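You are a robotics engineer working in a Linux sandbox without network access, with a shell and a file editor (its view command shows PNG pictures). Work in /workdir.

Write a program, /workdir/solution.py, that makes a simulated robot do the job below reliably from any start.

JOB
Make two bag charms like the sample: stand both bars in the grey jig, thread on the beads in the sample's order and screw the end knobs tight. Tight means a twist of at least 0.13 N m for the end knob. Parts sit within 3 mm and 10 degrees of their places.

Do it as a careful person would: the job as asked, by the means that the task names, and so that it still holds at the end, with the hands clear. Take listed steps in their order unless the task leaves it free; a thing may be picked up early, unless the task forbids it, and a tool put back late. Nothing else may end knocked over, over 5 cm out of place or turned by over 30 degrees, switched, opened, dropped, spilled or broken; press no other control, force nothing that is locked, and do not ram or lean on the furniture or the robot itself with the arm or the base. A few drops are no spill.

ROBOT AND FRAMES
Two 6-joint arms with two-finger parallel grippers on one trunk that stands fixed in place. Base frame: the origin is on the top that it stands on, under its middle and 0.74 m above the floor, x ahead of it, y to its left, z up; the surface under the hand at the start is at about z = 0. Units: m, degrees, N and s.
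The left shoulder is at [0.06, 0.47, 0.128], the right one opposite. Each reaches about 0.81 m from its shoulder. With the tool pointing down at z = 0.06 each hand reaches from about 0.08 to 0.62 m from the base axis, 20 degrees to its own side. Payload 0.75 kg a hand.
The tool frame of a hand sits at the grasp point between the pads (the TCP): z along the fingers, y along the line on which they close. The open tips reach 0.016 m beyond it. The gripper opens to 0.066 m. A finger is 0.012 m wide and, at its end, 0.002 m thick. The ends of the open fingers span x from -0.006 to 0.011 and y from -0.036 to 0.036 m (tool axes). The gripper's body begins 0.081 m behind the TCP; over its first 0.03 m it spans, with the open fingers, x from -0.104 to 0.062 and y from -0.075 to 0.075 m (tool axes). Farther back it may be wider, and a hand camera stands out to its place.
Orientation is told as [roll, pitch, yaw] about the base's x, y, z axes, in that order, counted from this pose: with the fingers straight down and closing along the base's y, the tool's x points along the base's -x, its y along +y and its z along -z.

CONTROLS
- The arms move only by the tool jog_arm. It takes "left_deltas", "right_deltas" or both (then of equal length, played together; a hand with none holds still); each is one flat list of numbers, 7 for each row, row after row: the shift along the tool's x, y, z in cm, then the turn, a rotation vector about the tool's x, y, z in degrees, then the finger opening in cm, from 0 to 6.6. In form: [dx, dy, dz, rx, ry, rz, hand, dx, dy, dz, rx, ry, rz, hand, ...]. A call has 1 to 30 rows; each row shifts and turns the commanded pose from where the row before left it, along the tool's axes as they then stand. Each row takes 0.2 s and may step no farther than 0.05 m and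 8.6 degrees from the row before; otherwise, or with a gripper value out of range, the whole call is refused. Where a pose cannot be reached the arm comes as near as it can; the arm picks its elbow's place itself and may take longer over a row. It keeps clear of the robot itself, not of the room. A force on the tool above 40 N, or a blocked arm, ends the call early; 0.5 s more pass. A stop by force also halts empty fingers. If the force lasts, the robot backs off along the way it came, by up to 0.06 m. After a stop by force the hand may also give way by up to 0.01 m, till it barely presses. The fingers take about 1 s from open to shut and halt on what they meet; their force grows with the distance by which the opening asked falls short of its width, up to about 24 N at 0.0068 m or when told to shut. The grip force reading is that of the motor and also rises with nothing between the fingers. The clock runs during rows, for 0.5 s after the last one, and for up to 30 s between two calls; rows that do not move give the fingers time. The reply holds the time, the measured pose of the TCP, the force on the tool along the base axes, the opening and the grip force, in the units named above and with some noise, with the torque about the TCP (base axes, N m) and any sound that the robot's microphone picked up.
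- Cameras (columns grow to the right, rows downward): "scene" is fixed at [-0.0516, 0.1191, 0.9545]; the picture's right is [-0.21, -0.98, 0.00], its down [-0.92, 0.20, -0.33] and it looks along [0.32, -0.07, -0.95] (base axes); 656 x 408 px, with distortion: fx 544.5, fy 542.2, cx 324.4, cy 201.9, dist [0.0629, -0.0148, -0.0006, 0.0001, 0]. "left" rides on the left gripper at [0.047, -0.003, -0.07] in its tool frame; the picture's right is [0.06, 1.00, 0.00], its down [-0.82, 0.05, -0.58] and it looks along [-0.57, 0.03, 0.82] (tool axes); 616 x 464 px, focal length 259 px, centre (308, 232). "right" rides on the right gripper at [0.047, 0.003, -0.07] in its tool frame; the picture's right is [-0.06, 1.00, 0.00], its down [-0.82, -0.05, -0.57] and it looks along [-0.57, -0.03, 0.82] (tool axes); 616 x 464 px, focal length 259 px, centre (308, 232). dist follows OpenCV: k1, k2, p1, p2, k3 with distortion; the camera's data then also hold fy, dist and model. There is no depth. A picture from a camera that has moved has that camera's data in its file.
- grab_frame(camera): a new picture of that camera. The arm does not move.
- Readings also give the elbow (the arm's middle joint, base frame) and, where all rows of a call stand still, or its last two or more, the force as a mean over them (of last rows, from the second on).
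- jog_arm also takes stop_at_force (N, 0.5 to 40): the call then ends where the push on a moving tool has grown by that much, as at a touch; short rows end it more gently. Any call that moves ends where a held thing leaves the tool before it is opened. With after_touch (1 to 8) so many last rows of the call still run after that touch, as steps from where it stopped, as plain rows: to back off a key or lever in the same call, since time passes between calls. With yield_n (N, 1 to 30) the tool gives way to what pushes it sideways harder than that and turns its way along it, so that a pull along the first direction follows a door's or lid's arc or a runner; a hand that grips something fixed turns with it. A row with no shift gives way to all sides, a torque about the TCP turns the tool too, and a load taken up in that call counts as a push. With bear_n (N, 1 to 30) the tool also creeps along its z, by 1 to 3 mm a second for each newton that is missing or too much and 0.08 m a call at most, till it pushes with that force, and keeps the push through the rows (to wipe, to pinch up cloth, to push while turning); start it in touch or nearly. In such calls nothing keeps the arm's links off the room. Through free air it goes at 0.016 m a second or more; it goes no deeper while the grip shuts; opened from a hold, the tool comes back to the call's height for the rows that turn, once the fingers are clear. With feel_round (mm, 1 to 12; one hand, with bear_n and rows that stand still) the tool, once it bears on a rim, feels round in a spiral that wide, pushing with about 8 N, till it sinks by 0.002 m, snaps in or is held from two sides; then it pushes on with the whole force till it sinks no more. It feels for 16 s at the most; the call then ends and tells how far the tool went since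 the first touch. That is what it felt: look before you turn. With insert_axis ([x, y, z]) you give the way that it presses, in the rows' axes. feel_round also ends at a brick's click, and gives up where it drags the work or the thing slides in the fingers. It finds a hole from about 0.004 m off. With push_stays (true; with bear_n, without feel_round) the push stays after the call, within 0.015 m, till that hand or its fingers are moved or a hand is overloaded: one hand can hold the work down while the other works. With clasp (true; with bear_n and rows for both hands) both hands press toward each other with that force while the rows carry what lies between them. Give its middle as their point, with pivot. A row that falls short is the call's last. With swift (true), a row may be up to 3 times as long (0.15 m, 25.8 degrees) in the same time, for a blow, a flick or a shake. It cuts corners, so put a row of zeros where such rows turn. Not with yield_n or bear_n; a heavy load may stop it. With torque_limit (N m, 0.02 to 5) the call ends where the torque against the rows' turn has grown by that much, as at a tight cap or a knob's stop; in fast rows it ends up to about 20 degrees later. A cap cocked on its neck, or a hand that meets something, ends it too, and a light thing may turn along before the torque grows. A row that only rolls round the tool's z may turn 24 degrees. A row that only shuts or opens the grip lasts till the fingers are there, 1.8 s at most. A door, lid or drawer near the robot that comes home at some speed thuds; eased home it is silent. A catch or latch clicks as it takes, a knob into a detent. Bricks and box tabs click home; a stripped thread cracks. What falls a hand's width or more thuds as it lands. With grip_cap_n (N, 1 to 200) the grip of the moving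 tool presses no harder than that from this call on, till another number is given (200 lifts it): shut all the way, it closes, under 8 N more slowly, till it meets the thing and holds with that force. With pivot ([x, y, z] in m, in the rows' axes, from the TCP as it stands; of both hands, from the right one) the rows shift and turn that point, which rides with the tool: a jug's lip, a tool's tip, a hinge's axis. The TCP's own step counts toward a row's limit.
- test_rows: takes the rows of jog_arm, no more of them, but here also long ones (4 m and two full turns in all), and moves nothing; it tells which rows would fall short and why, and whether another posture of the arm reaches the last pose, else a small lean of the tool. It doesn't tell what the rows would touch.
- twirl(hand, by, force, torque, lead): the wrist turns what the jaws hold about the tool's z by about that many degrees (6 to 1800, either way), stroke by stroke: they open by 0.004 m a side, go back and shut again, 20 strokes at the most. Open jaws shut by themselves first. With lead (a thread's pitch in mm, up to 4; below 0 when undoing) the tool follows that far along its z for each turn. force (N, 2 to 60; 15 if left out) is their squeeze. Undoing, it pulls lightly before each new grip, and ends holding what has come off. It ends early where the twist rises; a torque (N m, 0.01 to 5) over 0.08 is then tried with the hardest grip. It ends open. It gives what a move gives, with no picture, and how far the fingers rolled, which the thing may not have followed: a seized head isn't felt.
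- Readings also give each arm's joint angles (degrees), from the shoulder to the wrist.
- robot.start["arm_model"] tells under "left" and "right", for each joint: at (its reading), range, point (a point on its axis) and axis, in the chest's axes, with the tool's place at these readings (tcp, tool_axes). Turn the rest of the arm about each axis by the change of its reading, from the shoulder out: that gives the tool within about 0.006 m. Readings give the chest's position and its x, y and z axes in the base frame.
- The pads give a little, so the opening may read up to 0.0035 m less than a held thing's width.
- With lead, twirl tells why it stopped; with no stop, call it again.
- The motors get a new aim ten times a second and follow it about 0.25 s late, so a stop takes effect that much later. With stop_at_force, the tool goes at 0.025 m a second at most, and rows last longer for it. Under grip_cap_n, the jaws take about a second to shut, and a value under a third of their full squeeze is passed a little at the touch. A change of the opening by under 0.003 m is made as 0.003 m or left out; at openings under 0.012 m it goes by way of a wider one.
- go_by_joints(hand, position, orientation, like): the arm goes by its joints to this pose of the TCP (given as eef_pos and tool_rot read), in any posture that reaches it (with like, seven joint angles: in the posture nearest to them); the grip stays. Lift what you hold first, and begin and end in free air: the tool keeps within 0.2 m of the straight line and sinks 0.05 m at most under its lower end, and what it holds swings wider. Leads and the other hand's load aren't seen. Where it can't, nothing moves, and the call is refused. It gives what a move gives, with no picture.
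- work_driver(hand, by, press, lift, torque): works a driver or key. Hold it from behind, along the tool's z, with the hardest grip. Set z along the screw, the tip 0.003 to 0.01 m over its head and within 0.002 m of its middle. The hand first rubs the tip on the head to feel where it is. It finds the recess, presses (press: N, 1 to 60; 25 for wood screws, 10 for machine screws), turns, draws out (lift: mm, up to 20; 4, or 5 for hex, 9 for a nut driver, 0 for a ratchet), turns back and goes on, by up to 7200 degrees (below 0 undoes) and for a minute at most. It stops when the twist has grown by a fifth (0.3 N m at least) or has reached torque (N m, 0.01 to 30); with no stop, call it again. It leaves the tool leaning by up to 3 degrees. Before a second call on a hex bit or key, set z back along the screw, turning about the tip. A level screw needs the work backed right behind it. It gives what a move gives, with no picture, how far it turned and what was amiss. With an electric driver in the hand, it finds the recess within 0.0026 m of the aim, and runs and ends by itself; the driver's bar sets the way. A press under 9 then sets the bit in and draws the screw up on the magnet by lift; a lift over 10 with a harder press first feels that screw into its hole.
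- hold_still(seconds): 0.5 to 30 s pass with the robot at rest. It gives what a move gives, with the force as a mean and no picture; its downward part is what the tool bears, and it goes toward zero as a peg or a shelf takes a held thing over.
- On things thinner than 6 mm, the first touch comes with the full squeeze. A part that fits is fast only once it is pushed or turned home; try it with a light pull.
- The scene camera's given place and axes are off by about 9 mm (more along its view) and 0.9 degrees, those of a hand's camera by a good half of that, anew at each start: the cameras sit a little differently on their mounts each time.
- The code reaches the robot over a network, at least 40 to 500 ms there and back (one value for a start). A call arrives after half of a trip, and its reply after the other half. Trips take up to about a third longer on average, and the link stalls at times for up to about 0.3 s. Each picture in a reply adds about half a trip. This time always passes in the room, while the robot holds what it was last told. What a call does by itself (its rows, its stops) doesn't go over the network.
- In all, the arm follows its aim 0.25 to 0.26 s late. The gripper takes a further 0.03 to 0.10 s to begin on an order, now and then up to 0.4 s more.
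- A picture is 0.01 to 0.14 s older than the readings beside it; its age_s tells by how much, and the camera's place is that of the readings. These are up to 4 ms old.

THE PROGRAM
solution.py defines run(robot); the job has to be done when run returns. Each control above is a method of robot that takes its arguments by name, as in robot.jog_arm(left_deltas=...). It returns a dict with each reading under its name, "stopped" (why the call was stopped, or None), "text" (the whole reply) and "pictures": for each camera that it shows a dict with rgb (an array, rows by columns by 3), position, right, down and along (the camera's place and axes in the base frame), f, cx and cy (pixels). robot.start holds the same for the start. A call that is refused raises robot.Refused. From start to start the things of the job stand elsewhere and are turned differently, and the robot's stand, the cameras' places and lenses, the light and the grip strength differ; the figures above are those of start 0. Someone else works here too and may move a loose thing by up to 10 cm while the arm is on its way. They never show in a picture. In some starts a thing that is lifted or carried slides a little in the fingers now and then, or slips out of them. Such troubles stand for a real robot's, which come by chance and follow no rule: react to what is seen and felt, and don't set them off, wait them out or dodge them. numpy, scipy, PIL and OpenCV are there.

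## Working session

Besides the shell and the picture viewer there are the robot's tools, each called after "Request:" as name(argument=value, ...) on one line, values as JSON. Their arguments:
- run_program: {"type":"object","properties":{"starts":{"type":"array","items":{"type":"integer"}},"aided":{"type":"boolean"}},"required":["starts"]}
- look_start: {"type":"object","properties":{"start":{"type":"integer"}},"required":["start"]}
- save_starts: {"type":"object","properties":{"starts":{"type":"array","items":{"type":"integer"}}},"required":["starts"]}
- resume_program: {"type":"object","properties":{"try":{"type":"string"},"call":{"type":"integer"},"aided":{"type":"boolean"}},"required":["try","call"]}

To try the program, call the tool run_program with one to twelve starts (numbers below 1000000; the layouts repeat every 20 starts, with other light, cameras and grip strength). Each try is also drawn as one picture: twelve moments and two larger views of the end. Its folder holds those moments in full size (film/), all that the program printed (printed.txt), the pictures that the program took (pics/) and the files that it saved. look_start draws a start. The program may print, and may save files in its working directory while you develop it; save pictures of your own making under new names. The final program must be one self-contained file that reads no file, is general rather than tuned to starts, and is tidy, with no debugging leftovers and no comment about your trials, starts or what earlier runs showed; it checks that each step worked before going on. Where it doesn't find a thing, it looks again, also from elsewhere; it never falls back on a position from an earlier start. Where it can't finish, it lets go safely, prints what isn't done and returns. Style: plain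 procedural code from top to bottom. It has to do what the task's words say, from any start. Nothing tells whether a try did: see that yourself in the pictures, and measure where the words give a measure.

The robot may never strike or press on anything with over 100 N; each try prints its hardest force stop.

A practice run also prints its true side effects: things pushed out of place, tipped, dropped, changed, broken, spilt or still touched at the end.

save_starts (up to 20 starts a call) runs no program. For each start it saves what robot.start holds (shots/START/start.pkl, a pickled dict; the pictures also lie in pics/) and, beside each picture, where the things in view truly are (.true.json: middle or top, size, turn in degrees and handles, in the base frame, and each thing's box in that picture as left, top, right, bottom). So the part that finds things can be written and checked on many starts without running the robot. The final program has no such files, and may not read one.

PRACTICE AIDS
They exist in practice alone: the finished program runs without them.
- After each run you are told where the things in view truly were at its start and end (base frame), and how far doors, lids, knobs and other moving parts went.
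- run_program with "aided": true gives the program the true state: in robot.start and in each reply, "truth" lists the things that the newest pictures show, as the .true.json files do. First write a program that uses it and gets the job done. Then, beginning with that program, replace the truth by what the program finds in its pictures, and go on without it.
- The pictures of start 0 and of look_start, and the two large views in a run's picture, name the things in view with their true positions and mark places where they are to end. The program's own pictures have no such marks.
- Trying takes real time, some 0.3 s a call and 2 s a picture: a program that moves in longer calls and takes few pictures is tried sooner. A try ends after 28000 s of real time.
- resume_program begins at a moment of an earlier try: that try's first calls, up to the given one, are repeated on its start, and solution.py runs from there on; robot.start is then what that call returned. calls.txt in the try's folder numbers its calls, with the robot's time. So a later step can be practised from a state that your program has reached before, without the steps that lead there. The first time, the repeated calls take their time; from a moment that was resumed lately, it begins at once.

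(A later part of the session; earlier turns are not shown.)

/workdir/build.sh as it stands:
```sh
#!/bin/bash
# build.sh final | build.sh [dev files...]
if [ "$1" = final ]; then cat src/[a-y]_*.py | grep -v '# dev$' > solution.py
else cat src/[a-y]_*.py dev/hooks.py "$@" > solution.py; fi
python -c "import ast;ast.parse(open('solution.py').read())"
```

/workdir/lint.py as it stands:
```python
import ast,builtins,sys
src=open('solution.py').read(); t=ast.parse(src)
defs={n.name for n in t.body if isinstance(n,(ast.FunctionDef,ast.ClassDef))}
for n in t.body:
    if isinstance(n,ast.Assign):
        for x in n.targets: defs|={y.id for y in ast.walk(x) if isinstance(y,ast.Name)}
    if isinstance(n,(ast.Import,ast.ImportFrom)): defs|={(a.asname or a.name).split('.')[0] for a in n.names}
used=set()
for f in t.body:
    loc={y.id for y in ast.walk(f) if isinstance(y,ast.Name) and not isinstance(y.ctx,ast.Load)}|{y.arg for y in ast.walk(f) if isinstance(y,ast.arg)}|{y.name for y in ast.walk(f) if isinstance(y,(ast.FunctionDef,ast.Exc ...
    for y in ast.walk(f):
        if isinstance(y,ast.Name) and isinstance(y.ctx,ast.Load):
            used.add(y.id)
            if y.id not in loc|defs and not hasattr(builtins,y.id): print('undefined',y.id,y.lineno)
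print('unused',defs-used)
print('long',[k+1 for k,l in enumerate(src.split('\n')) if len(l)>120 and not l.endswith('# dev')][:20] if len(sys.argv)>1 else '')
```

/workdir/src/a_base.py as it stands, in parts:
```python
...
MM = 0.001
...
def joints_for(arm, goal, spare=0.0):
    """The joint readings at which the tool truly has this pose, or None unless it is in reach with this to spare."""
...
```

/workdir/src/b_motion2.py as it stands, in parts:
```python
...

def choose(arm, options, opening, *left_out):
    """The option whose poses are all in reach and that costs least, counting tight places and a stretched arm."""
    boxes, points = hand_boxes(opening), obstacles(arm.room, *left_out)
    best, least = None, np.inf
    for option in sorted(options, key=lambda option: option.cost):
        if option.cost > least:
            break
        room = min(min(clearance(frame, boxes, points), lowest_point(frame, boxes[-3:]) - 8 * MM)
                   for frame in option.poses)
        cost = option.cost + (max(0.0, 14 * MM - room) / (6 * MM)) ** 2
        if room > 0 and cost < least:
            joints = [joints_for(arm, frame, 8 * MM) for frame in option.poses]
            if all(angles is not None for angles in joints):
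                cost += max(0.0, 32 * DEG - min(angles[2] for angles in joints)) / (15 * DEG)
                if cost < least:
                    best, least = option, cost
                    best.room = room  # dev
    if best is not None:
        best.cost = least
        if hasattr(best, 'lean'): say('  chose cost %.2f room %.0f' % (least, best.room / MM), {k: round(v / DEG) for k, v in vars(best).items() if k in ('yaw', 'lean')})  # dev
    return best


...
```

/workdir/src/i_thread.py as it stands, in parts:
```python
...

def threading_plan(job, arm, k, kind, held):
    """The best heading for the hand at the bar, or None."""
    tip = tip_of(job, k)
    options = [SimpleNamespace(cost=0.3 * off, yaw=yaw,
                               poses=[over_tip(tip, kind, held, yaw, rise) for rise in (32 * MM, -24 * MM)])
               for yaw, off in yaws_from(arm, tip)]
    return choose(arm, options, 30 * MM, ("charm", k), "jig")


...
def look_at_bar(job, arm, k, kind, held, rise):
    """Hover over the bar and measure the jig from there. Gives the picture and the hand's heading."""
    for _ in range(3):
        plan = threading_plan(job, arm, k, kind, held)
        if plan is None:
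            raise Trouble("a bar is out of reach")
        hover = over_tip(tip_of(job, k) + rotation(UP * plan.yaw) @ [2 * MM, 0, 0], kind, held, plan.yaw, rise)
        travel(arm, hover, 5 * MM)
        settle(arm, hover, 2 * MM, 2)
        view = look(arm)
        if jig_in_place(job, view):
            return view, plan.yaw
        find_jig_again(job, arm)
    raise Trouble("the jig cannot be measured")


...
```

```bash
cd /workdir && python - <<'E'
def sub(f,a,b):
    s=open(f).read(); assert s.count(a)==1,(f,a,s.count(a)); open(f,'w').write(s.replace(a,b))
sub('src/b_motion2.py','def choose(arm, options, opening, *left_out):','def choose(arm, options, opening, *left_out, spare=8 * MM):')
sub('src/b_motion2.py','joints_for(arm, frame, 8 * MM)','joints_for(arm, frame, spare)')
sub('src/i_thread.py','def threading_plan(job, arm, k, kind, held):','def threading_plan(job, arm, k, kind, held, spare=8 * MM):')
sub('src/i_thread.py','("charm", k), "jig")','("charm", k), "jig", spare=spare)')
sub('src/i_thread.py','''        plan = threading_plan(job, arm, k, kind, held)
        if plan is None:''','''        plan = threading_plan(job, arm, k, kind, held) or threading_plan(job, arm, k, kind, held, 3 * MM)
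        if plan is None:''')
E
./build.sh final && python lint.py; ./build.sh
```

```text
unused {'run'}
long 
```

Request:
run_program(starts=[45,46,47,48,49,50,51,52,53,54,55,56])

```text
start 45: the program ran to its end; ended at 1397 s after 1022 calls; force stops 4, the hardest at 40 N; side effects: none; picture: runs/049_start45/film.png
truly, at the start (base frame, m): beading jig middle [0.159, -0.07, 0.012], turned -74.0 degrees; charm bar middle [0.27, -0.13, 0.055], turned -108.0 degrees; teal bead middle [0.307, 0.182, 0.011], turned 105.0 degrees; white bead middle [0.33, 0.099, 0.009], turned 105.0 degrees; pink bead middle [0.219, 0.158, 0.012], turned 105.0 degrees; yellow bead middle [0.241, 0.075, 0.009], turned 105.0 degrees; blue bead middle [0.23, 0.117, 0.011], turned 105.0 degrees; charm bar middle [0.255, -0.178, 0.055], turned -108.0 degrees; teal bead middle [0.252, 0.212, 0.011], turned 105.0 degrees; white bead middle [0.274, 0.129, 0.009], turned 105.0 degrees; pink bead middle [0.286, 0.087, 0.012], turned 105.0 degrees; yellow bead middle [0.207, 0.2, 0.009], turned 105.0 degrees; blue bead middle [0.319, 0.141, 0.011], turned 105.0 degrees; end knob middle [0.456, -0.053, 0.008], turned 30.0 degrees; end knob middle [0.391, -0.187, 0.008], turned -110.0 degrees; purple bead middle [0.296, 0.224, 0.011], turned 105.0 degrees
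truly, at the end (base frame, m): beading jig middle [0.164, -0.067, 0.012], turned -73.0 degrees; charm bar middle [0.153, -0.033, 0.057], turned -73.0 degrees; teal bead middle [0.153, -0.034, 0.04], turned 70.0 degrees; white bead middle [0.153, -0.034, 0.052], turned 90.0 degrees; pink bead middle [0.153, -0.033, 0.065], turned 96.0 degrees; yellow bead middle [0.174, -0.1, 0.078], turned 80.0 degrees; blue bead middle [0.153, -0.033, 0.089], turned 87.0 degrees; charm bar middle [0.174, -0.1, 0.057], turned -73.0 degrees; teal bead middle [0.175, -0.1, 0.04], turned 89.0 degrees; white bead middle [0.175, -0.1, 0.052], turned 63.0 degrees; pink bead middle [0.175, -0.1, 0.065], turned 47.0 degrees; yellow bead middle [0.153, -0.033, 0.078], turned 86.0 degrees; blue bead middle [0.173, -0.1, 0.089], turned 60.0 degrees; end knob middle [0.153, -0.033, 0.104], turned 92.0 degrees; end knob middle [0.174, -0.1, 0.104], turned -120.0 degrees; rack side middle [0.312, -0.455, 0.085], turned -90.0 degrees
Trying again, as the fingers have not closed on the knob.
Charm 1 is done.
Charm 2 is done.
[674 906s v103] TROUBLE screw_knob the fingers have not closed on the 
1 events; ['turned 2569 [18, 0, 16, 0, 14, 0, -10, 0]', 'turned 2726 [-3, 0, 0]', 'turned 2885 [0, 0, -1]', 'turned 3045 [0, 0, 0]', 'turned 3357 [0, 0, 9]', 'turned 3710 [0, 11, 0, 12, 0, 3, 0]', 'turned 3989 [0, 13, 8, 13, 17]', 'turned 2124 [6, 5, 5]', 'turned 2782 [9, 16, 16, 15, 0, 17, 0, 12, -6, 0, 11, 14]']

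start 46: the program ran to its end; ended at 963 s after 765 calls; force stops 0; side effects: none; picture: runs/049_start46/film.png
truly, at the start (base frame, m): beading jig middle [0.2, -0.014, 0.012], turned 117.0 degrees; charm bar middle [0.166, -0.137, 0.055], turned -99.0 degrees; teal bead middle [0.436, 0.14, 0.011], turned 76.0 degrees; white bead middle [0.416, 0.056, 0.009], turned 76.0 degrees; pink bead middle [0.346, 0.162, 0.012], turned 76.0 degrees; yellow bead middle [0.326, 0.078, 0.009], turned 76.0 degrees; blue bead middle [0.336, 0.12, 0.011], turned 76.0 degrees; charm bar middle [0.158, -0.186, 0.055], turned -99.0 degrees; teal bead middle [0.401, 0.192, 0.011], turned 76.0 degrees; white bead middle [0.381, 0.109, 0.009], turned 76.0 degrees; pink bead middle [0.371, 0.067, 0.012], turned 76.0 degrees; yellow bead middle [0.357, 0.203, 0.009], turned 76.0 degrees; blue bead middle [0.426, 0.098, 0.011], turned 76.0 degrees; end knob middle [0.39, -0.151, 0.008], turned 60.0 degrees; end knob middle [0.287, -0.186, 0.008], turned -125.0 degrees; purple bead middle [0.446, 0.182, 0.011], turned 76.0 degrees
truly, at the end (base frame, m): beading jig middle [0.2, -0.014, 0.012], turned 117.0 degrees; charm bar middle [0.184, 0.018, 0.057], turned -65.0 degrees; teal bead middle [0.215, -0.044, 0.04], turned 83.0 degrees; white bead middle [0.183, 0.018, 0.052], turned 130.0 degrees; pink bead middle [0.183, 0.018, 0.065], turned 53.0 degrees; yellow bead middle [0.216, -0.045, 0.078], turned 71.0 degrees; blue bead middle [0.215, -0.045, 0.089], turned 61.0 degrees; charm bar middle [0.215, -0.045, 0.057], turned -63.0 degrees; teal bead middle [0.183, 0.018, 0.04], turned 86.0 degrees; white bead middle [0.215, -0.045, 0.052],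 turned 105.0 degrees; pink bead middle [0.215, -0.045, 0.065], turned 45.0 degrees; yellow bead middle [0.184, 0.018, 0.078], turned 47.0 degrees; blue bead middle [0.183, 0.018, 0.089], turned 52.0 degrees; end knob middle [0.184, 0.018, 0.104], turned 105.0 degrees; end knob middle [0.215, -0.045, 0.104], turned -142.0 degrees; rack side middle [0.312, -0.455, 0.085], turned -90.0 degrees
Charm 1 is done.
Charm 2 is done.
[213 277s v59]   held SLID 0.88 c0.99 s0.75 w 15.1 [ 0.13  0.   12.98]
1 events; ['turned 2432 [17, 21, 14, 17, 14]', 'turned 1466 [-1, -3, 4]', 'turned 2606 [18, 7, 0, 14, 10, 7, 8, 4]', 'turned 2884 [6, 10, 8, 11, 14]']

start 47: the program ran to its end; ended at 1472 s after 1217 calls; force stops 0; side effects: none; picture: runs/049_start47/film.png
truly, at the start (base frame, m): beading jig middle [0.2, 0.037, 0.012], turned 148.0 degrees; charm bar middle [0.236, -0.155, 0.055], turned -116.0 degrees; teal bead middle [0.385, 0.258, 0.011], turned 98.0 degrees; white bead middle [0.398, 0.173, 0.009], turned 98.0 degrees; pink bead middle [0.294, 0.244, 0.012], turned 98.0 degrees; yellow bead middle [0.307, 0.159, 0.009], turned 98.0 degrees; blue bead middle [0.301, 0.202, 0.011], turned 98.0 degrees; charm bar middle [0.214, -0.2, 0.055], turned -116.0 degrees; teal bead middle [0.333, 0.293, 0.011], turned 98.0 degrees; white bead middle [0.346, 0.208, 0.009], turned 98.0 degrees; pink bead middle [0.352, 0.166, 0.012], turned 98.0 degrees; yellow bead middle [0.288, 0.287, 0.009], turned 98.0 degrees; blue bead middle [0.392, 0.215, 0.011], turned 98.0 degrees; end knob middle [0.268, -0.066, 0.008], turned 105.0 degrees; end knob middle [0.116, -0.108, 0.008], turned 2.0 degrees; rack side middle [0.262, -0.475, 0.085], turned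 -90.0 degrees
truly, at the end (base frame, m): beading jig middle [0.2, 0.037, 0.012], turned 148.0 degrees; charm bar middle [0.17, 0.056, 0.057], turned -34.0 degrees; teal bead middle [0.17, 0.055, 0.04], turned 59.0 degrees; white bead middle [0.23, 0.019, 0.052], turned 67.0 degrees; pink bead middle [0.17, 0.055, 0.065], turned 136.0 degrees; yellow bead middle [0.23, 0.019, 0.078], turned 72.0 degrees; blue bead middle [0.17, 0.055, 0.089], turned 62.0 degrees; charm bar middle [0.23, 0.019, 0.057], turned -32.0 degrees; teal bead middle [0.23, 0.019, 0.04], turned 83.0 degrees; white bead middle [0.17, 0.056, 0.052], turned 52.0 degrees; pink bead middle [0.23, 0.019, 0.065], turned 73.0 degrees; yellow bead middle [0.169, 0.055, 0.078], turned 52.0 degrees; blue bead middle [0.229, 0.019, 0.089], turned 54.0 degrees; end knob middle [0.17, 0.056, 0.104], turned 128.0 degrees; end knob middle [0.23, 0.019, 0.104], turned -74.0 degrees; rack side middle [0.262, -0.405, 0.085], turned -90.0 degrees
Trying again, as a knob does not get tight.
Charm 1 is done.
Charm 2 is done.
[899 1075s v106] TROUBLE screw_knob a knob does not get tight [233.64 
[1043 1236s v113] MISSED knob
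2 events; ['turned 2491 [14, 19, 21, 0, 0, 0]', 'turned 2747 [19, 19, 0, 0, 0]', 'turned 3149 [16, 0, 22, 0, 17, 0, 9, 0]', 'turned 3308 [0, 0, 0]', 'turned 3565 [16, 15, 0, 0, 0]', 'turned 3918 [16, 0, 5, 16, 0, 0, 0]', 'turned 4077 [0, 0, 0]', 'turned 4236 [0, 0, 0]', 'turned 4395 [-3, 0, 0]', 'turned 4554 [0, 0, 0]', 'turned 4773 [11, 3, 0, 7]', 'turned 5080 [0, 2, 15, 1, 18, 15]', 'turned 2673 [20, 11, 23, 0, 15, 0, 17, 0, 16, 13]']

start 48: the program ran to its end; ended at 1076 s after 680 calls; force stops 0; side effects: none; picture: runs/049_start48/film.png
truly, at the start (base frame, m): beading jig middle [0.177, -0.043, 0.012], turned -37.0 degrees; charm bar middle [0.204, -0.192, 0.055], turned -59.0 degrees; teal bead middle [0.382, 0.19, 0.011], turned 83.0 degrees; white bead middle [0.372, 0.104, 0.009], turned 83.0 degrees; pink bead middle [0.291, 0.2, 0.012], turned 83.0 degrees; yellow bead middle [0.281, 0.115, 0.009], turned 83.0 degrees; blue bead middle [0.286, 0.158, 0.011], turned 83.0 degrees; charm bar middle [0.23, -0.235, 0.055], turned -59.0 degrees; teal bead middle [0.342, 0.238, 0.011], turned 83.0 degrees; white bead middle [0.332, 0.152, 0.009], turned 83.0 degrees; pink bead middle [0.327, 0.11, 0.012], turned 83.0 degrees; yellow bead middle [0.296, 0.243, 0.009], turned 83.0 degrees; blue bead middle [0.377, 0.147, 0.011], turned 83.0 degrees; end knob middle [0.305, -0.096, 0.008], turned 77.0 degrees; end knob middle [0.403, -0.153, 0.008], turned 100.0 degrees; sample charm middle [0.38, -0.031, 0.075], turned -67.0 degrees
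truly, at the end (base frame, m): beading jig middle [0.177, -0.043, 0.012], turned -37.0 degrees; charm bar middle [0.149, -0.022, 0.057], turned -39.0 degrees; teal bead middle [0.149, -0.021, 0.04], turned 109.0 degrees; white bead middle [0.148, -0.021, 0.052], turned -80.0 degrees; pink bead middle [0.148, -0.022, 0.065], turned 127.0 degrees; yellow bead middle [0.204, -0.063, 0.078], turned 76.0 degrees; blue bead middle [0.205, -0.064, 0.089], turned 68.0 degrees; charm bar middle [0.205, -0.064, 0.057], turned -39.0 degrees; teal bead middle [0.205, -0.063, 0.04], turned 58.0 degrees; white bead middle [0.205, -0.063, 0.052], turned 95.0 degrees; pink bead middle [0.205, -0.064, 0.065], turned 47.0 degrees; yellow bead middle [0.149, -0.021, 0.078], turned 40.0 degrees; blue bead middle [0.149, -0.022, 0.089], turned 66.0 degrees; end knob middle [0.149, -0.022, 0.104], turned 166.0 degrees; end knob middle [0.205, -0.064, 0.104], turned 106.0 degrees; rack side middle [0.312, -0.455, 0.085], turned -90.0 degrees
Charm 1 is done.
Charm 2 is done.
[211 335s v60]   held SLID 0.96 c1.00 s0.78 w 15.2 [ 2.08  0.   14.12]
1 events; ['turned 2537 [22, 23, 19, 8, 9, 14, 14]', 'turned 2438 [17, 16, 13, 19, 13]']

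start 49: the program ran to its end; ended at 785 s after 690 calls; force stops 0; side effects: none; picture: runs/049_start49/film.png
truly, at the start (base frame, m): beading jig middle [0.315, -0.049, 0.012], turned -152.0 degrees; charm bar middle [0.192, -0.084, 0.055], turned -95.0 degrees; teal bead middle [0.381, 0.187, 0.011], turned 99.0 degrees; white bead middle [0.395, 0.103, 0.009], turned 99.0 degrees; pink bead middle [0.29, 0.172, 0.012], turned 99.0 degrees; yellow bead middle [0.304, 0.087, 0.009], turned 99.0 degrees; blue bead middle [0.297, 0.13, 0.011], turned 99.0 degrees; charm bar middle [0.188, -0.134, 0.055], turned -95.0 degrees; teal bead middle [0.328, 0.222, 0.011], turned 99.0 degrees; white bead middle [0.343, 0.137, 0.009], turned 99.0 degrees; pink bead middle [0.35, 0.095, 0.012], turned 99.0 degrees; yellow bead middle [0.283, 0.215, 0.009], turned 99.0 degrees; blue bead middle [0.388, 0.145, 0.011], turned 99.0 degrees; end knob middle [0.253, -0.221, 0.008], turned 64.0 degrees; end knob middle [0.341, -0.147, 0.008], turned -3.0 degrees; purple bead middle [0.374, 0.23, 0.011], turned 99.0 degrees
truly, at the end (base frame, m): beading jig middle [0.315, -0.049, 0.012], turned -152.0 degrees; charm bar middle [0.346, -0.032, 0.057], turned -154.0 degrees; teal bead middle [0.346, -0.033, 0.04], turned 138.0 degrees; white bead middle [0.284, -0.066, 0.052], turned 90.0 degrees; pink bead middle [0.284, -0.065, 0.065], turned 82.0 degrees; yellow bead middle [0.346, -0.033, 0.078], turned 88.0 degrees; blue bead middle [0.284, -0.066, 0.089], turned 67.0 degrees; charm bar middle [0.284, -0.065, 0.057], turned -154.0 degrees; teal bead middle [0.284, -0.065, 0.04], turned 78.0 degrees; white bead middle [0.346, -0.033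, 0.052], turned 120.0 degrees; pink bead middle [0.346, -0.033, 0.065], turned 56.0 degrees; yellow bead middle [0.284, -0.066, 0.078], turned 65.0 degrees; blue bead middle [0.346, -0.033, 0.089], turned 80.0 degrees; end knob middle [0.284, -0.065, 0.104], turned 33.0 degrees; end knob middle [0.346, -0.032, 0.104], turned -8.0 degrees; rack side middle [0.312, -0.455, 0.085], turned -90.0 degrees
Charm 1 is done.
Charm 2 is done.
[392 401s v101]   held SLID 0.75 c0.90 s0.83 w 15.2 [ 1.19 -0.72 12.92
[566 616s v113]   held SLID 0.78 c1.00 s0.74 w 13.6 [-0.68  0.   10.31
2 events; ['turned 2539 [16, 0, 15, 0, 0, 15, 14]', 'turned 2439 [10, 7, 14, 10, 14]']

start 50: the program ran to its end; ended at 838 s after 717 calls; force stops 0; side effects: none; picture: runs/049_start50/film.png
truly, at the start (base frame, m): beading jig middle [0.175, -0.042, 0.012], turned -76.0 degrees; charm bar middle [0.192, -0.162, 0.055], turned -79.0 degrees; teal bead middle [0.219, 0.236, 0.011], turned 95.0 degrees; white bead middle [0.226, 0.151, 0.009], turned 95.0 degrees; pink bead middle [0.127, 0.228, 0.012], turned 95.0 degrees; yellow bead middle [0.135, 0.143, 0.009], turned 95.0 degrees; blue bead middle [0.131, 0.186, 0.011], turned 95.0 degrees; charm bar middle [0.201, -0.211, 0.055], turned -79.0 degrees; teal bead middle [0.17, 0.275, 0.011], turned 95.0 degrees; white bead middle [0.177, 0.19, 0.009], turned 95.0 degrees; pink bead middle [0.181, 0.147, 0.012], turned 95.0 degrees; yellow bead middle [0.124, 0.271, 0.009], turned 95.0 degrees; blue bead middle [0.223, 0.193, 0.011], turned 95.0 degrees; end knob middle [0.278, -0.16, 0.008], turned 114.0 degrees; end knob middle [0.281, -0.218, 0.008], turned 6.0 degrees; rack side middle [0.262, -0.455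, 0.085], turned -90.0 degrees
truly, at the end (base frame, m): beading jig middle [0.176, -0.042, 0.012], turned -76.0 degrees; charm bar middle [0.167, -0.008, 0.057], turned -77.0 degrees; teal bead middle [0.166, -0.008, 0.04], turned 68.0 degrees; white bead middle [0.184, -0.076, 0.052], turned 88.0 degrees; pink bead middle [0.184, -0.076, 0.065], turned 95.0 degrees; yellow bead middle [0.166, -0.008, 0.078], turned 92.0 degrees; blue bead middle [0.184, -0.075, 0.089], turned 63.0 degrees; charm bar middle [0.184, -0.075, 0.057], turned -76.0 degrees; teal bead middle [0.184, -0.076, 0.04], turned 107.0 degrees; white bead middle [0.166, -0.008, 0.052], turned 85.0 degrees; pink bead middle [0.166, -0.008, 0.065], turned 39.0 degrees; yellow bead middle [0.184, -0.075, 0.078], turned 86.0 degrees; blue bead middle [0.166, -0.008, 0.089], turned 70.0 degrees; end knob middle [0.167, -0.008, 0.104], turned 159.0 degrees; end knob middle [0.184, -0.075, 0.104], turned -16.0 degrees; rack side middle [0.262, -0.455, 0.085], turned -90.0 degrees
Charm 1 is done.
Charm 2 is done.
[580 662s v109] MISSED knob
[589 669s v110] MISSED knob
2 events; ['turned 1246 [4, 3, 6]', 'turned 2522 [0, 24, 0, 11, 0, 12, 13]', 'turned 2439 [6, 16, 17, 15, 21]']

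start 51: the program ran to its end; ended at 194 s after 155 calls; force stops 0; side effects: none; picture: runs/049_start51/film.png
truly, at the start (base frame, m): beading jig middle [0.233, 0.047, 0.012], turned -34.0 degrees; charm bar middle [0.215, -0.09, 0.055], turned -74.0 degrees; teal bead middle [0.331, 0.303, 0.011], turned 80.0 degrees; white bead middle [0.316, 0.218, 0.009], turned 80.0 degrees; pink bead middle [0.241, 0.319, 0.012], turned 80.0 degrees; yellow bead middle [0.226, 0.235, 0.009], turned 80.0 degrees; blue bead middle [0.233, 0.277, 0.011], turned 80.0 degrees; charm bar middle [0.228, -0.138, 0.055], turned -74.0 degrees; teal bead middle [0.294, 0.354, 0.011], turned 80.0 degrees; white bead middle [0.279, 0.269, 0.009], turned 80.0 degrees; pink bead middle [0.271, 0.227, 0.012], turned 80.0 degrees; blue bead middle [0.324, 0.261, 0.011], turned 80.0 degrees; end knob middle [0.362, 0.05, 0.008], turned 63.0 degrees; end knob middle [0.299, -0.194, 0.008], turned 66.0 degrees; rack side middle [0.312, -0.425, 0.085], turned -90.0 degrees; rack side middle [0.312, -0.355, 0.085], turned -90.0 degrees
truly, at the end (base frame, m): beading jig middle [0.233, 0.047, 0.012], turned -34.0 degrees; charm bar middle [0.262, 0.028, 0.057], turned -34.0 degrees; teal bead middle [0.331, 0.303, 0.011], turned 80.0 degrees; white bead middle [0.316, 0.218, 0.009], turned 80.0 degrees; pink bead middle [0.241, 0.319, 0.012], turned 80.0 degrees; yellow bead middle [0.226, 0.235, 0.009], turned 80.0 degrees; blue bead middle [0.233, 0.277, 0.011], turned 80.0 degrees; charm bar middle [0.303, -0.122, 0.005], turned -81.0 degrees; teal bead middle [0.294, 0.354, 0.011], turned 80.0 degrees; white bead middle [0.279, 0.269, 0.009], turned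 80.0 degrees; pink bead middle [0.271, 0.227, 0.012], turned 80.0 degrees; yellow bead middle [0.248, 0.362, 0.009], turned 80.0 degrees; blue bead middle [0.324, 0.261, 0.011], turned 80.0 degrees; end knob middle [0.362, 0.05, 0.008], turned 63.0 degrees; end knob middle [0.299, -0.194, 0.008], turned 66.0 degrees; rack side middle [0.312, -0.425, 0.085], turned -90.0 degrees
Trying again, as the jig's slot is out of reach.
Trying again, as the fingers have not closed on a bar.
Trying again, as the fingers have not closed on a bar.
Trying again, as the fingers have not closed on a bar.
Trying again, as the fingers have not closed on a bar.
Stopped, as the fingers have not closed on a bar.
Charm 1 is not done: it lacks beads, it has no tight knob.
Charm 2 is not done: its bar does not stand in the jig, it lacks beads, it has no tight knob.
[96 139s v34] TROUBLE move_bar the jig's slot is out of reach [ 232.03
[111 151s v36] TROUBLE move_bar the fingers have not closed on a bar [
[120 159s v38] TROUBLE move_bar the fingers have not closed on a bar [
[129 167s v40] TROUBLE move_bar the fingers have not closed on a bar [
[141 177s v42] TROUBLE move_bar the fingers have not closed on a bar [
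6 events; []

start 52: the program ran to its end; ended at 904 s after 692 calls; force stops 0; side effects: none; picture: runs/049_start52/film.png
truly, at the start (base frame, m): beading jig middle [0.159, -0.142, 0.012], turned -95.0 degrees; charm bar middle [0.302, -0.057, 0.055], turned -73.0 degrees; teal bead middle [0.246, 0.192, 0.011], turned 72.0 degrees; white bead middle [0.221, 0.109, 0.009], turned 72.0 degrees; pink bead middle [0.159, 0.219, 0.012], turned 72.0 degrees; yellow bead middle [0.133, 0.137, 0.009], turned 72.0 degrees; blue bead middle [0.146, 0.178, 0.011], turned 72.0 degrees; charm bar middle [0.317, -0.105, 0.055], turned -73.0 degrees; teal bead middle [0.216, 0.246, 0.011], turned 72.0 degrees; white bead middle [0.19, 0.164, 0.009], turned 72.0 degrees; pink bead middle [0.177, 0.123, 0.012], turned 72.0 degrees; yellow bead middle [0.172, 0.26, 0.009], turned 72.0 degrees; blue bead middle [0.234, 0.151, 0.011], turned 72.0 degrees; end knob middle [0.247, -0.172, 0.008], turned 104.0 degrees; end knob middle [0.2, -0.29, 0.008], turned 171.0 degrees; bar holder middle [0.309, -0.081, 0.011], turned -73.0 degrees
truly, at the end (base frame, m): beading jig middle [0.159, -0.142, 0.012], turned -95.0 degrees; charm bar middle [0.162, -0.107, 0.057], turned -98.0 degrees; teal bead middle [0.163, -0.107, 0.04], turned 103.0 degrees; white bead middle [0.156, -0.177, 0.052], turned 138.0 degrees; pink bead middle [0.163, -0.107, 0.065], turned 35.0 degrees; yellow bead middle [0.162, -0.107, 0.078], turned 36.0 degrees; blue bead middle [0.156, -0.177, 0.089], turned 106.0 degrees; charm bar middle [0.156, -0.176, 0.057], turned -97.0 degrees; teal bead middle [0.157, -0.177, 0.04], turned 90.0 degrees; white bead middle [0.162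, -0.107, 0.052], turned 57.0 degrees; pink bead middle [0.157, -0.177, 0.065], turned 127.0 degrees; yellow bead middle [0.156, -0.177, 0.078], turned 81.0 degrees; blue bead middle [0.162, -0.107, 0.089], turned 44.0 degrees; end knob middle [0.156, -0.176, 0.104], turned 86.0 degrees; end knob middle [0.162, -0.107, 0.104], turned 20.0 degrees; rack side middle [0.312, -0.455, 0.085], turned -90.0 degrees
Charm 1 is done.
Charm 2 is done.
[156 225s v48]   held SLID 0.50 c1.00 s0.84 w 15.4 [ 2.7   0.   14.54]
[159 230s v49]   held SLID 0.65 c1.00 s0.80 w 15.4 [-1.16  1.17  9.18]
[164 235s v49] MISSED white
[221 293s v61]   held SLID 0.47 c0.47 s0.80 w 15.4 [ 4.01  0.   15.01]
[224 299s v62]   held SLID 0.70 c1.00 s0.77 w 15.4 [-0.52  1.01  8.8 ]
6 events; ['turned 2426 [15, 24, 21, 20, 22]', 'turned 2534 [20, 19, 11, 11, 8, 12, 19]']

start 53: the program ran to its end; ended at 893 s after 779 calls; force stops 0; side effects: none; picture: runs/049_start53/film.png
truly, at the start (base frame, m): beading jig middle [0.245, -0.017, 0.012], turned 177.0 degrees; charm bar middle [0.351, -0.183, 0.055], turned -66.0 degrees; teal bead middle [0.289, 0.223, 0.011], turned 127.0 degrees; white bead middle [0.341, 0.154, 0.009], turned 127.0 degrees; pink bead middle [0.215, 0.168, 0.012], turned 127.0 degrees; yellow bead middle [0.267, 0.099, 0.009], turned 127.0 degrees; blue bead middle [0.241, 0.133, 0.011], turned 127.0 degrees; charm bar middle [0.372, -0.228, 0.055], turned -66.0 degrees; teal bead middle [0.226, 0.23, 0.011], turned 127.0 degrees; white bead middle [0.278, 0.161, 0.009], turned 127.0 degrees; pink bead middle [0.304, 0.127, 0.012], turned 127.0 degrees; yellow bead middle [0.189, 0.202, 0.009], turned 127.0 degrees; blue bead middle [0.315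, 0.189, 0.011], turned 127.0 degrees; end knob middle [0.161, -0.094, 0.008], turned 157.0 degrees; end knob middle [0.261, -0.288, 0.008], turned 169.0 degrees; sample charm middle [0.395, -0.066, 0.075], turned -119.0 degrees
truly, at the end (base frame, m): beading jig middle [0.245, -0.017, 0.012], turned 177.0 degrees; charm bar middle [0.21, -0.015, 0.057], turned 174.0 degrees; teal bead middle [0.209, -0.015, 0.04], turned 81.0 degrees; white bead middle [0.21, -0.014, 0.052], turned 73.0 degrees; pink bead middle [0.21, -0.015, 0.065], turned 153.0 degrees; yellow bead middle [0.209, -0.015, 0.078], turned 79.0 degrees; blue bead middle [0.279, -0.02, 0.089], turned 118.0 degrees; charm bar middle [0.28, -0.019, 0.057], turned -5.0 degrees; teal bead middle [0.28, -0.019, 0.04], turned 127.0 degrees; white bead middle [0.279, -0.019, 0.052], turned 101.0 degrees; pink bead middle [0.279, -0.019, 0.065], turned 168.0 degrees; yellow bead middle [0.279, -0.02, 0.078], turned 119.0 degrees; blue bead middle [0.21, -0.015, 0.089], turned 90.0 degrees; end knob middle [0.28, -0.019, 0.104], turned -25.0 degrees; end knob middle [0.21, -0.015, 0.104], turned 163.0 degrees; rack side middle [0.312, -0.455, 0.085], turned -90.0 degrees
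Charm 1 is done.
Charm 2 is done.
[125 176s v41]   held SLID 0.71 c0.90 s0.64 w 13.4 [ 1.41  0.   11.92]
1 events; ['turned 2441 [11, 13, 7, 13, 15]', 'turned 2439 [8, 12, 9, 7, 7]', 'turned 2601 [2, 9, 0]', 'turned 2804 [0, 0, 9]', 'turned 3252 [4, 0, 15, 8, 9, 10, 10, 13]']

start 54: the program ran to its end; ended at 1059 s after 804 calls; force stops 3, the hardest at 44 N; side effects: none; picture: runs/049_start54/film.png
truly, at the start (base frame, m): beading jig middle [0.168, -0.04, 0.012], turned -30.0 degrees; charm bar middle [0.224, -0.158, 0.055], turned -57.0 degrees; teal bead middle [0.46, 0.189, 0.011], turned 85.0 degrees; white bead middle [0.452, 0.104, 0.009], turned 85.0 degrees; pink bead middle [0.368, 0.198, 0.012], turned 85.0 degrees; yellow bead middle [0.36, 0.112, 0.009], turned 85.0 degrees; blue bead middle [0.364, 0.155, 0.011], turned 85.0 degrees; charm bar middle [0.251, -0.2, 0.055], turned -57.0 degrees; teal bead middle [0.418, 0.236, 0.011], turned 85.0 degrees; white bead middle [0.41, 0.151, 0.009], turned 85.0 degrees; pink bead middle [0.406, 0.108, 0.012], turned 85.0 degrees; yellow bead middle [0.372, 0.24, 0.009], turned 85.0 degrees; blue bead middle [0.456, 0.146, 0.011], turned 85.0 degrees; end knob middle [0.383, -0.103, 0.008], turned 164.0 degrees; end knob middle [0.306, -0.315, 0.008], turned 171.0 degrees; sample charm middle [0.469, -0.054, 0.075], turned -124.0 degrees
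truly, at the end (base frame, m): beading jig middle [0.168, -0.04, 0.012], turned -30.0 degrees; charm bar middle [0.251, 0.016, 0.009], turned 85.0 degrees; teal bead middle [0.138, -0.022, 0.04], turned 56.0 degrees; white bead middle [0.256, 0.016, 0.008], turned -92.0 degrees; pink bead middle [0.243, 0.017, 0.01], turned -92.0 degrees; yellow bead middle [0.138, -0.022, 0.078], turned 81.0 degrees; blue bead middle [0.138, -0.022, 0.089], turned 49.0 degrees; charm bar middle [0.138, -0.022, 0.057], turned 150.0 degrees; teal bead middle [0.268, 0.016, 0.009], turned -92.0 degrees; white bead middle [0.138, -0.022, 0.052], turned 76.0 degrees; pink bead middle [0.138, -0.022, 0.065], turned 48.0 degrees; yellow bead middle [0.23, 0.017, 0.008], turned -92.0 degrees; blue bead middle [0.219, 0.018, 0.009], turned -92.0 degrees; end knob middle [0.204, 0.018, 0.009], turned -92.0 degrees; end knob middle [0.199, -0.055, 0.032], turned -29.0 degrees; rack side middle [0.312, -0.455, 0.085], turned -90.0 degrees
Trying again, as a knob is not to be seen on its bar.
Trying again, as a knob has not stayed on its bar.
Trying again, as a knob has not stayed on its bar.
Trying again, as a knob has not stayed on its bar.
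Trying again, as a knob part cannot be picked up.
Stopped, as a knob part cannot be picked up.
Charm 1 is not done: it has no tight knob.
Charm 2 is not done: it has no tight knob.
[533 682s v105] TROUBLE screw_knob a knob is not to be seen on its bar
[538 687s v106] TROUBLE screw_knob a knob has not stayed on its bar [1
[566 725s v112] TROUBLE screw_knob a knob has not stayed on its bar [1
[587 747s v120] NOT PICKED knob
   [call 613 heard: thud]
20 events; ['turned 2428 [21, 25, 17, 14, 16]']

start 55: the program ran to its end; ended at 903 s after 688 calls; force stops 0; side effects: none; picture: runs/049_start55/film.png
truly, at the start (base frame, m): beading jig middle [0.206, -0.055, 0.012], turned -160.0 degrees; charm bar middle [0.175, -0.171, 0.055], turned -122.0 degrees; teal bead middle [0.246, 0.179, 0.011], turned 117.0 degrees; white bead middle [0.285, 0.102, 0.009], turned 117.0 degrees; pink bead middle [0.164, 0.137, 0.012], turned 117.0 degrees; yellow bead middle [0.203, 0.061, 0.009], turned 117.0 degrees; blue bead middle [0.183, 0.099, 0.011], turned 117.0 degrees; charm bar middle [0.148, -0.213, 0.055], turned -122.0 degrees; teal bead middle [0.185, 0.197, 0.011], turned 117.0 degrees; white bead middle [0.224, 0.12, 0.009], turned 117.0 degrees; pink bead middle [0.244, 0.082, 0.012], turned 117.0 degrees; yellow bead middle [0.144, 0.176, 0.009], turned 117.0 degrees; blue bead middle [0.265, 0.141, 0.011], turned 117.0 degrees; end knob middle [0.246, -0.198, 0.008], turned -50.0 degrees; end knob middle [0.326, -0.271, 0.008], turned 51.0 degrees; sample charm middle [0.402, -0.021, 0.075], turned -126.0 degrees
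truly, at the end (base frame, m): beading jig middle [0.206, -0.055, 0.012], turned -160.0 degrees; charm bar middle [0.239, -0.043, 0.057], turned -162.0 degrees; teal bead middle [0.238, -0.043, 0.04], turned 102.0 degrees; white bead middle [0.239, -0.043, 0.052], turned 96.0 degrees; pink bead middle [0.238, -0.043, 0.065], turned 89.0 degrees; yellow bead middle [0.239, -0.043, 0.078], turned -99.0 degrees; blue bead middle [0.239, -0.043, 0.089], turned 111.0 degrees; charm bar middle [0.173, -0.067, 0.057], turned -162.0 degrees; teal bead middle [0.174, -0.067, 0.04], turned 94.0 degrees; white bead middle [0.174, -0.067, 0.052], turned 98.0 degrees; pink bead middle [0.174, -0.067, 0.065], turned 101.0 degrees; yellow bead middle [0.174, -0.067, 0.078], turned 102.0 degrees; blue bead middle [0.173, -0.067, 0.089], turned 77.0 degrees; end knob middle [0.173, -0.067, 0.104], turned -54.0 degrees; end knob middle [0.239, -0.043, 0.104], turned 36.0 degrees; rack side middle [0.312, -0.455, 0.085], turned -90.0 degrees
Charm 1 is done.
Charm 2 is done.
0 events; ['turned 586 [3, 5, -3]', 'turned 2418 [22, 12, 15, 16, 19]', 'turned 2434 [13, 13, 16, 17, 20]']

start 56: the program ran to its end; ended at 1111 s after 803 calls; force stops 0; side effects: none; picture: runs/049_start56/film.png
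truly, at the start (base frame, m): beading jig middle [0.165, -0.053, 0.012], turned 26.0 degrees; teal bead middle [0.248, 0.149, 0.011], turned 58.0 degrees; white bead middle [0.203, 0.076, 0.009], turned 58.0 degrees; pink bead middle [0.17, 0.197, 0.012], turned 58.0 degrees; yellow bead middle [0.125, 0.125, 0.009], turned 58.0 degrees; blue bead middle [0.148, 0.161, 0.011], turned 58.0 degrees; charm bar middle [0.139, -0.204, 0.055], turned -101.0 degrees; teal bead middle [0.232, 0.209, 0.011], turned 58.0 degrees; white bead middle [0.187, 0.137, 0.009], turned 58.0 degrees; pink bead middle [0.164, 0.1, 0.012], turned 58.0 degrees; yellow bead middle [0.193, 0.234, 0.009], turned 58.0 degrees; blue bead middle [0.226, 0.112, 0.011], turned 58.0 degrees; end knob middle [0.247, -0.163, 0.008], turned 55.0 degrees; end knob middle [0.247, -0.292, 0.008], turned -86.0 degrees; sample charm middle [0.409, -0.093, 0.075], turned -59.0 degrees; purple bead middle [0.271, 0.185, 0.011], turned 58.0 degrees
truly, at the end (base frame, m): beading jig middle [0.165, -0.053, 0.012], turned 26.0 degrees; charm bar middle [0.196, -0.038, 0.057], turned -157.0 degrees; teal bead middle [0.196, -0.037, 0.04], turned 84.0 degrees; white bead middle [0.196, -0.038, 0.052], turned 130.0 degrees; pink bead middle [0.196, -0.038, 0.065], turned 28.0 degrees; yellow bead middle [0.133, -0.068, 0.078], turned 51.0 degrees; blue bead middle [0.132, -0.068, 0.089], turned 53.0 degrees; charm bar middle [0.133, -0.068, 0.057], turned -157.0 degrees; teal bead middle [0.133, -0.068, 0.04], turned 65.0 degrees; white bead middle [0.133, -0.068, 0.052], turned 73.0 degrees; pink bead middle [0.133, -0.068, 0.065], turned 37.0 degrees; yellow bead middle [0.196, -0.037, 0.078], turned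 38.0 degrees; blue bead middle [0.196, -0.038, 0.089], turned 37.0 degrees; end knob middle [0.133, -0.068, 0.104], turned -100.0 degrees; end knob middle [0.196, -0.038, 0.104], turned -127.0 degrees; rack side middle [0.262, -0.455, 0.085], turned -90.0 degrees
Trying again, as a knob part cannot be picked up.
Charm 1 is done.
Charm 2 is done.
[413 530s v104]   held SLID 0.80 c0.90 s0.78 w 13.9 [ 1.33  0.   12.14
[570 776s v108] NOT PICKED knob
[574 783s v110] NOT PICKED knob
[578 789s v112] NOT PICKED knob
[582 795s v114] NOT PICKED knob
10 events; ['turned 2338 [0, -4, 0]', 'turned 2822 [9, 7, 12, 10, 14]', 'turned 1026 [1, 6, 1]', 'turned 2620 [9, 12, 13, 9, 10, 1, 13, 10, 16]']
```

```bash
cd /workdir && grep -n "stroke\|regrip\|stopped\|KNOB\|TROUBLE" runs/049_start47/log.txt | sed -n 17,62p | cut -c1-130 | sed 's/miss out.side.up//; s/the commanded pose.*//'
```

```text
335:[490 596s v106]    stroke 219.8 of 220 Tz 0.0 w 13.9  
336:[494 602s v106]  regrip  [ 0.61  0.35 -0.27] rot [-0.1 -0.  -0.5] Fz 2.3 w 26.9
337:[497 608s v106]    stroke 219.9 of 220 Tz 0.04 w 13.9  
338:[500 613s v106]  regrip  [ 0.4   0.55 -1.46] rot [-0.2 -0.1  0. ] Fz 0.4 w 26.9
339:[503 620s v106]    stroke 218.8 of 220 Tz 0.12 w 13.9  
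340:[507 626s v106]  regrip  [-0.31  0.13 -1.17] rot [ 0.2  0.3 -0.1] Fz -2.6 w 26.9
341:[510 629s v106]    stroke 48.1 of 50 Tz 0.14 w 13.9  
342:[513 633s v106]  regrip  [-0.08  0.52 -1.66] rot [0.3 0.2 0. ] Fz 0.6 w 26.9
343:[516 636s v106]    stroke 48.3 of 50 Tz 0.19 w 13.7  
344:[521 642s v106]  regrip  [ 0.34 -0.19  1.4 ] rot [-0.  -0.1 -0.1] Fz -4.4 w 27.6
345:[524 645s v106]    stroke 48.8 of 50 Tz 0.21 w 14.2  
346:[528 649s v106]  regrip  [-1.26  0.08 -0.03] rot [-0.3  0.5 -0.4] Fz -3.6 w 26.9
347:   [call 531 stopped: stopped in row 2 (right hand): the held thing left the tool; 
348:[531 653s v106]    stroke 50.0 of 50 Tz 0.0 w 0.0 STOP 
349:[535 657s v106]  regrip  [ 0.    0.62 -0.6 ] rot [-0.1  0.2 -0.1] Fz -5.1 w 26.9
350:   [call 538 stopped: stopped in row 2 (right hand): the held thing left the tool; 
351:[538 661s v106]    stroke 49.9 of 50 Tz 0.0 w 0.0 STOP 
352:[542 666s v106]  regrip  [-0.61  0.15 -0.97] rot [0.1 0.1 0. ] Fz -1.5 w 26.9
353:   [call 545 stopped: stopped in row 2 (right hand): the held thing left the tool; 
354:[545 670s v106]    stroke 49.4 of 50 Tz 0.0 w 0.0 STOP 
356:[549 675s v106]  regrip  [-1.09  0.43 -0.31] rot [-0.3 -0.1 -0.1] Fz -6.5 w 26.9
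357:   [call 552 stopped: stopped in row 3 (right hand): the torque grew by the amount asked; 
358:[552 678s v106]    stroke 9.7 of 220 Tz -0.17 w 13.9 STOP 
359:[556 682s v106]  regrip  [ 0.35 -0.1   0.31] rot [ 0. -0.  0.] Fz 0.7 w 26.9
360:[559 686s v106]    stroke 48.3 of 50 Tz 0.19 w 13.9  
361:[562 689s v106]  regrip  [ 0.67 -0.1  -0.47] rot [ 0.2 -0.1 -0. ] Fz 2.2 w 26.9
362:[565 693s v106]    stroke 48.6 of 50 Tz 0.19 w 13.9  
363:[576 704s v106]  regrip  [-1.98  0.92 -0.9 ] rot [-0.1  0.6 -0.2] Fz -4.0 w 26.9
364:   [call 579 stopped: stopped in row 2 (right hand): the held thing left the tool; 
365:[579 707s v106]    stroke 50.0 of 50 Tz 0.0 w 0.0 STOP 
366:[584 713s v106]  regrip  [ 0.18  0.31 -0.6 ] rot [-0.   0.3  0. ] Fz -6.8 w 26.9
367:   [call 587 stopped: stopped in row 2 (right hand): the held thing left the tool; 
368:[587 716s v106]    stroke 49.9 of 50 Tz 0.0 w 0.0 STOP 
369:[591 720s v106]  regrip  [-0.48 -0.35  1.29] rot [-0.2  0.1 -0.4] Fz -3.1 w 26.9
370:   [call 594 stopped: stopped in row 2 (right hand): the held thing left the tool; 
371:[594 724s v106]    stroke 50.0 of 50 Tz 0.0 w 0.0 STOP 
373:[598 730s v106]  regrip  [ 0.    0.32 -1.06] rot [-0.3  0.2 -0.4] Fz -0.2 w 26.9
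374:   [call 601 stopped: stopped in row 3 (right hand): the torque grew by the amount asked; 
375:[601 733s v106]    stroke 9.6 of 220 Tz -0.22 w 13.9 STOP 
376:[606 738s v106]  regrip  [ 0.7  -0.63 -0.72] rot [-0.2 -0.1 -0.1] Fz -5.5 w 26.9
377:[609 741s v106]    stroke 48.5 of 50 Tz 0.16 w 13.9  
378:[612 745s v106]  regrip  [ 0.5  -1.1  -0.51] rot [-0.1 -0.4  0. ] Fz -1.8 w 26.9
379:   [call 615 stopped: stopped in row 2 (right hand): the held thing left the tool; 
380:[615 748s v106]    stroke 48.8 of 50 Tz 0.0 w 0.0 STOP 
381:[623 756s v106]  regrip  [ 0.34 -0.1   2.41] rot [ 0.  -0.1  0.1] Fz -3.8 w 26.9
382:[626 760s v106]    stroke 48.6 of 50 Tz 0.22 w 13.9  
```

```bash
cd /workdir && grep -n "stroke\|regrip\|stopped\|KNOB\|TROUBLE" runs/049_start45/log.txt | sed -n 19,100p | cut -c1-150 | sed 's/miss out.side.up//; s/the commanded pose.*//; s/rot \[[^]]*\]//' | cut -d: -f2-
```

```text
[484 660s v103]    stroke 219.5 of 220 Tz 0.04 w 13.9  
[487 666s v103]  regrip  [-0.22 -0.57  0.39]  Fz -1.6 w 26.8
   [call 490 stopped: stopped in row 15 (right hand): the torque grew by the amount asked; 
[490 673s v103]    stroke 204.5 of 220 Tz -0.01 w 13.9 STOP 
[493 678s v103]  regrip  [ 1.14  0.29 -0.13]  Fz 1.1 w 26.8
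[496 682s v103]    stroke 48.8 of 50 Tz 0.18 w 14.1  
[502 689s v103]  regrip  [-1.07  0.61  0.02]  Fz -2.0 w 27.0
   [call 505 stopped: stopped in row 2 (right hand): the held thing left the tool; 
[505 693s v103]    stroke 49.9 of 50 Tz 0.0 w 0.0 STOP 
[509 698s v103]  regrip  [ 0.59 -0.42 -0.44]  Fz -4.6 w 27.0
[512 702s v103]    stroke 48.5 of 50 Tz 0.16 w 13.9  
[516 707s v103]  regrip  [-0.82  0.53 -0.9 ]  Fz -1.7 w 26.8
   [call 519 stopped: stopped in row 2 (right hand): the held thing left the tool; 
[519 711s v103]    stroke 50.0 of 50 Tz 0.0 w 0.0 STOP 
[524 717s v103]  regrip  [ 0.04  0.87 -1.56]  Fz -5.9 w 27.0
[527 720s v103]    stroke 48.8 of 50 Tz 0.14 w 13.9  
[531 725s v103]  regrip  [-0.75  0.95 -0.47]  Fz -4.6 w 26.8
   [call 534 stopped: stopped in row 2 (right hand): the held thing left the tool; 
[534 729s v103]    stroke 49.6 of 50 Tz 0.0 w 0.0 STOP 
[539 735s v103]  regrip  [-0.4   0.25 -0.13]  Fz -6.4 w 27.0
[542 739s v103]    stroke 50.0 of 50 Tz -0.1 w 10.6  
   [call 543 stopped: stopped in row 1 (right hand): the held thing left the tool; 
[547 746s v103]  regrip  [ 0.64 -0.03 -0.82]  Fz -0.8 w 27.0
   [call 550 stopped: stopped in row 2 (right hand): the force on the tool passed its limit at 40 N (the readings are from after the stop); the co
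[550 750s v103]    stroke 44.0 of 50 Tz 0.0 w 0.0 STOP 
[558 760s v103]  regrip  [ 0.88  0.01 -0.15]  Fz 0.5 w 27.0
   [call 561 stopped: stopped in row 3 (right hand): the torque grew by the amount asked; 
[561 763s v103]    stroke 9.5 of 220 Tz -0.1 w 13.9 STOP 
[564 767s v103]  regrip  [ 1.04  0.53 -0.9 ]  Fz 0.7 w 27.0
[567 771s v103]    stroke 49.5 of 50 Tz -0.03 w 12.0  
[571 776s v103]  regrip  [ 0.37  0.22 -1.13]  Fz -2.9 w 26.8
   [call 574 stopped: stopped in row 2 (right hand): the force on the tool passed its limit at 40 N (the readings are from after the stop); the co
[574 779s v103]    stroke 48.2 of 50 Tz 0.0 w 0.0 STOP 
[578 784s v103]  regrip  [-0.42  0.22  0.63]  Fz -4.2 w 27.0
   [call 581 stopped: stopped in row 2 (right hand): the held thing left the tool; 
[581 788s v103]    stroke 49.5 of 50 Tz 0.0 w 0.0 STOP 
[585 794s v103]  regrip  [-0.21 -0.15 -1.24]  Fz -5.2 w 27.0
   [call 588 stopped: stopped in row 3 (right hand): the torque grew by the amount asked; 
[588 798s v103]    stroke 11.3 of 220 Tz -0.14 w 13.9 STOP 
[593 804s v103]  regrip  [0.36 0.1  0.12]  Fz -4.3 w 27.0
   [call 596 stopped: stopped in row 2 (right hand): the held thing left the tool; 
[596 808s v103]    stroke 49.4 of 50 Tz 0.0 w 0.0 STOP 
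[599 812s v103]  regrip  [ 0.65  0.26 -2.04]  Fz -0.1 w 27.0
   [call 602 stopped: stopped in row 2 (right hand): the force on the tool passed its limit at 40 N (the readings are from after the stop); the co
[602 816s v103]    stroke 49.0 of 50 Tz 0.0 w 0.0 STOP 
[606 821s v103]  regrip  [ 0.87  0.15 -0.26]  Fz -6.1 w 27.0
[609 824s v103]    stroke 49.7 of 50 Tz -0.01 w 11.6  
   [call 610 stopped: stopped in row 1 (right hand): the held thing left the tool; 
[614 832s v103]  regrip  [ 0.66  0.26 -1.68]  Fz -5.7 w 27.0
   [call 617 stopped: stopped in row 3 (right hand): the torque grew by the amount asked; 
[617 836s v103]    stroke 10.6 of 220 Tz -0.09 w 13.9 STOP 
[621 840s v103]  regrip  [-0.69  0.58 -1.88]  Fz -6.4 w 27.0
   [call 624 stopped: stopped in row 2 (right hand): the held thing left the tool; 
[624 844s v103]    stroke 49.7 of 50 Tz 0.0 w 0.0 STOP 
[630 851s v103]  regrip  [0.78 0.16 0.58]  Fz 0.2 w 27.0
   [call 633 stopped: stopped in row 2 (right hand): the held thing left the tool; 
[633 856s v103]    stroke 49.5 of 50 Tz 0.0 w 0.0 STOP 
[637 860s v103]  regrip  [-1.19 -0.37 -0.25]  Fz -4.3 w 27.0
   [call 640 stopped: stopped in row 2 (right hand): the held thing left the tool; 
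[640 864s v103]    stroke 49.6 of 50 Tz 0.0 w 0.0 STOP 
[644 870s v103]  regrip  [-0.6   0.38 -1.34]  Fz -5.7 w 27.0
   [call 647 stopped: stopped in row 3 (right hand): the torque grew by the amount asked; 
[647 874s v103]    stroke 10.4 of 220 Tz -0.1 w 14.1 STOP 
[651 879s v103]  regrip  [-0.71  0.45 -0.9 ]  Fz -6.0 w 27.0
   [call 654 stopped: stopped in row 2 (right hand): the held thing left the tool; 
[654 883s v103]    stroke 49.7 of 50 Tz 0.0 w 0.0 STOP 
[660 890s v103]  regrip  [-0.38 -0.11 -0.62]  Fz -2.2 w 27.0
   [call 663 stopped: stopped in row 2 (right hand): the held thing left the tool; 
[663 894s v103]    stroke 49.7 of 50 Tz 0.0 w 0.0 STOP 
[673 905s v103]  regrip  [-0.26  0.71  0.44]  Fz 4.8 w 26.4
[674 906s v103] TROUBLE screw_knob the fingers have not closed on the knob [ 181.59 -106.59  115.4 ]
[678 911s v104] KNOB on bar 0.45 c1.00 s0.80 [ 0.2  -0.48 -0.05]
[682 917s v104]  regrip  [0.03 0.45 1.43]  Fz -5.9 w 27.0
   [call 685 stopped: stopped in row 4 (right hand): the held thing left the tool; 
[685 922s v104]    stroke 55.3 of 220 Tz 0.0 w 0.0 STOP 
[689 927s v104]  regrip  [-0.14  0.41  0.06]  Fz 1.5 w 27.0
   [call 692 stopped: stopped in row 2 (right hand): the held thing left the tool; 
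[692 931s v104]    stroke 50.2 of 50 Tz 0.0 w 0.0 STOP 
[697 938s v104]  regrip  [-0.05  1.02  0.24]  Fz -6.3 w 27.0
   [call 700 stopped: stopped in row 2 (right hand): the force on the tool passed its limit at 40 N (the readings are from after the stop); the co
[700 942s v104]    stroke 48.2 of 50 Tz 0.0 w 0.0 STOP 
[705 948s v104]  regrip  [ 0.82 -0.63 -0.64]  Fz -1.7 w 27.0
```

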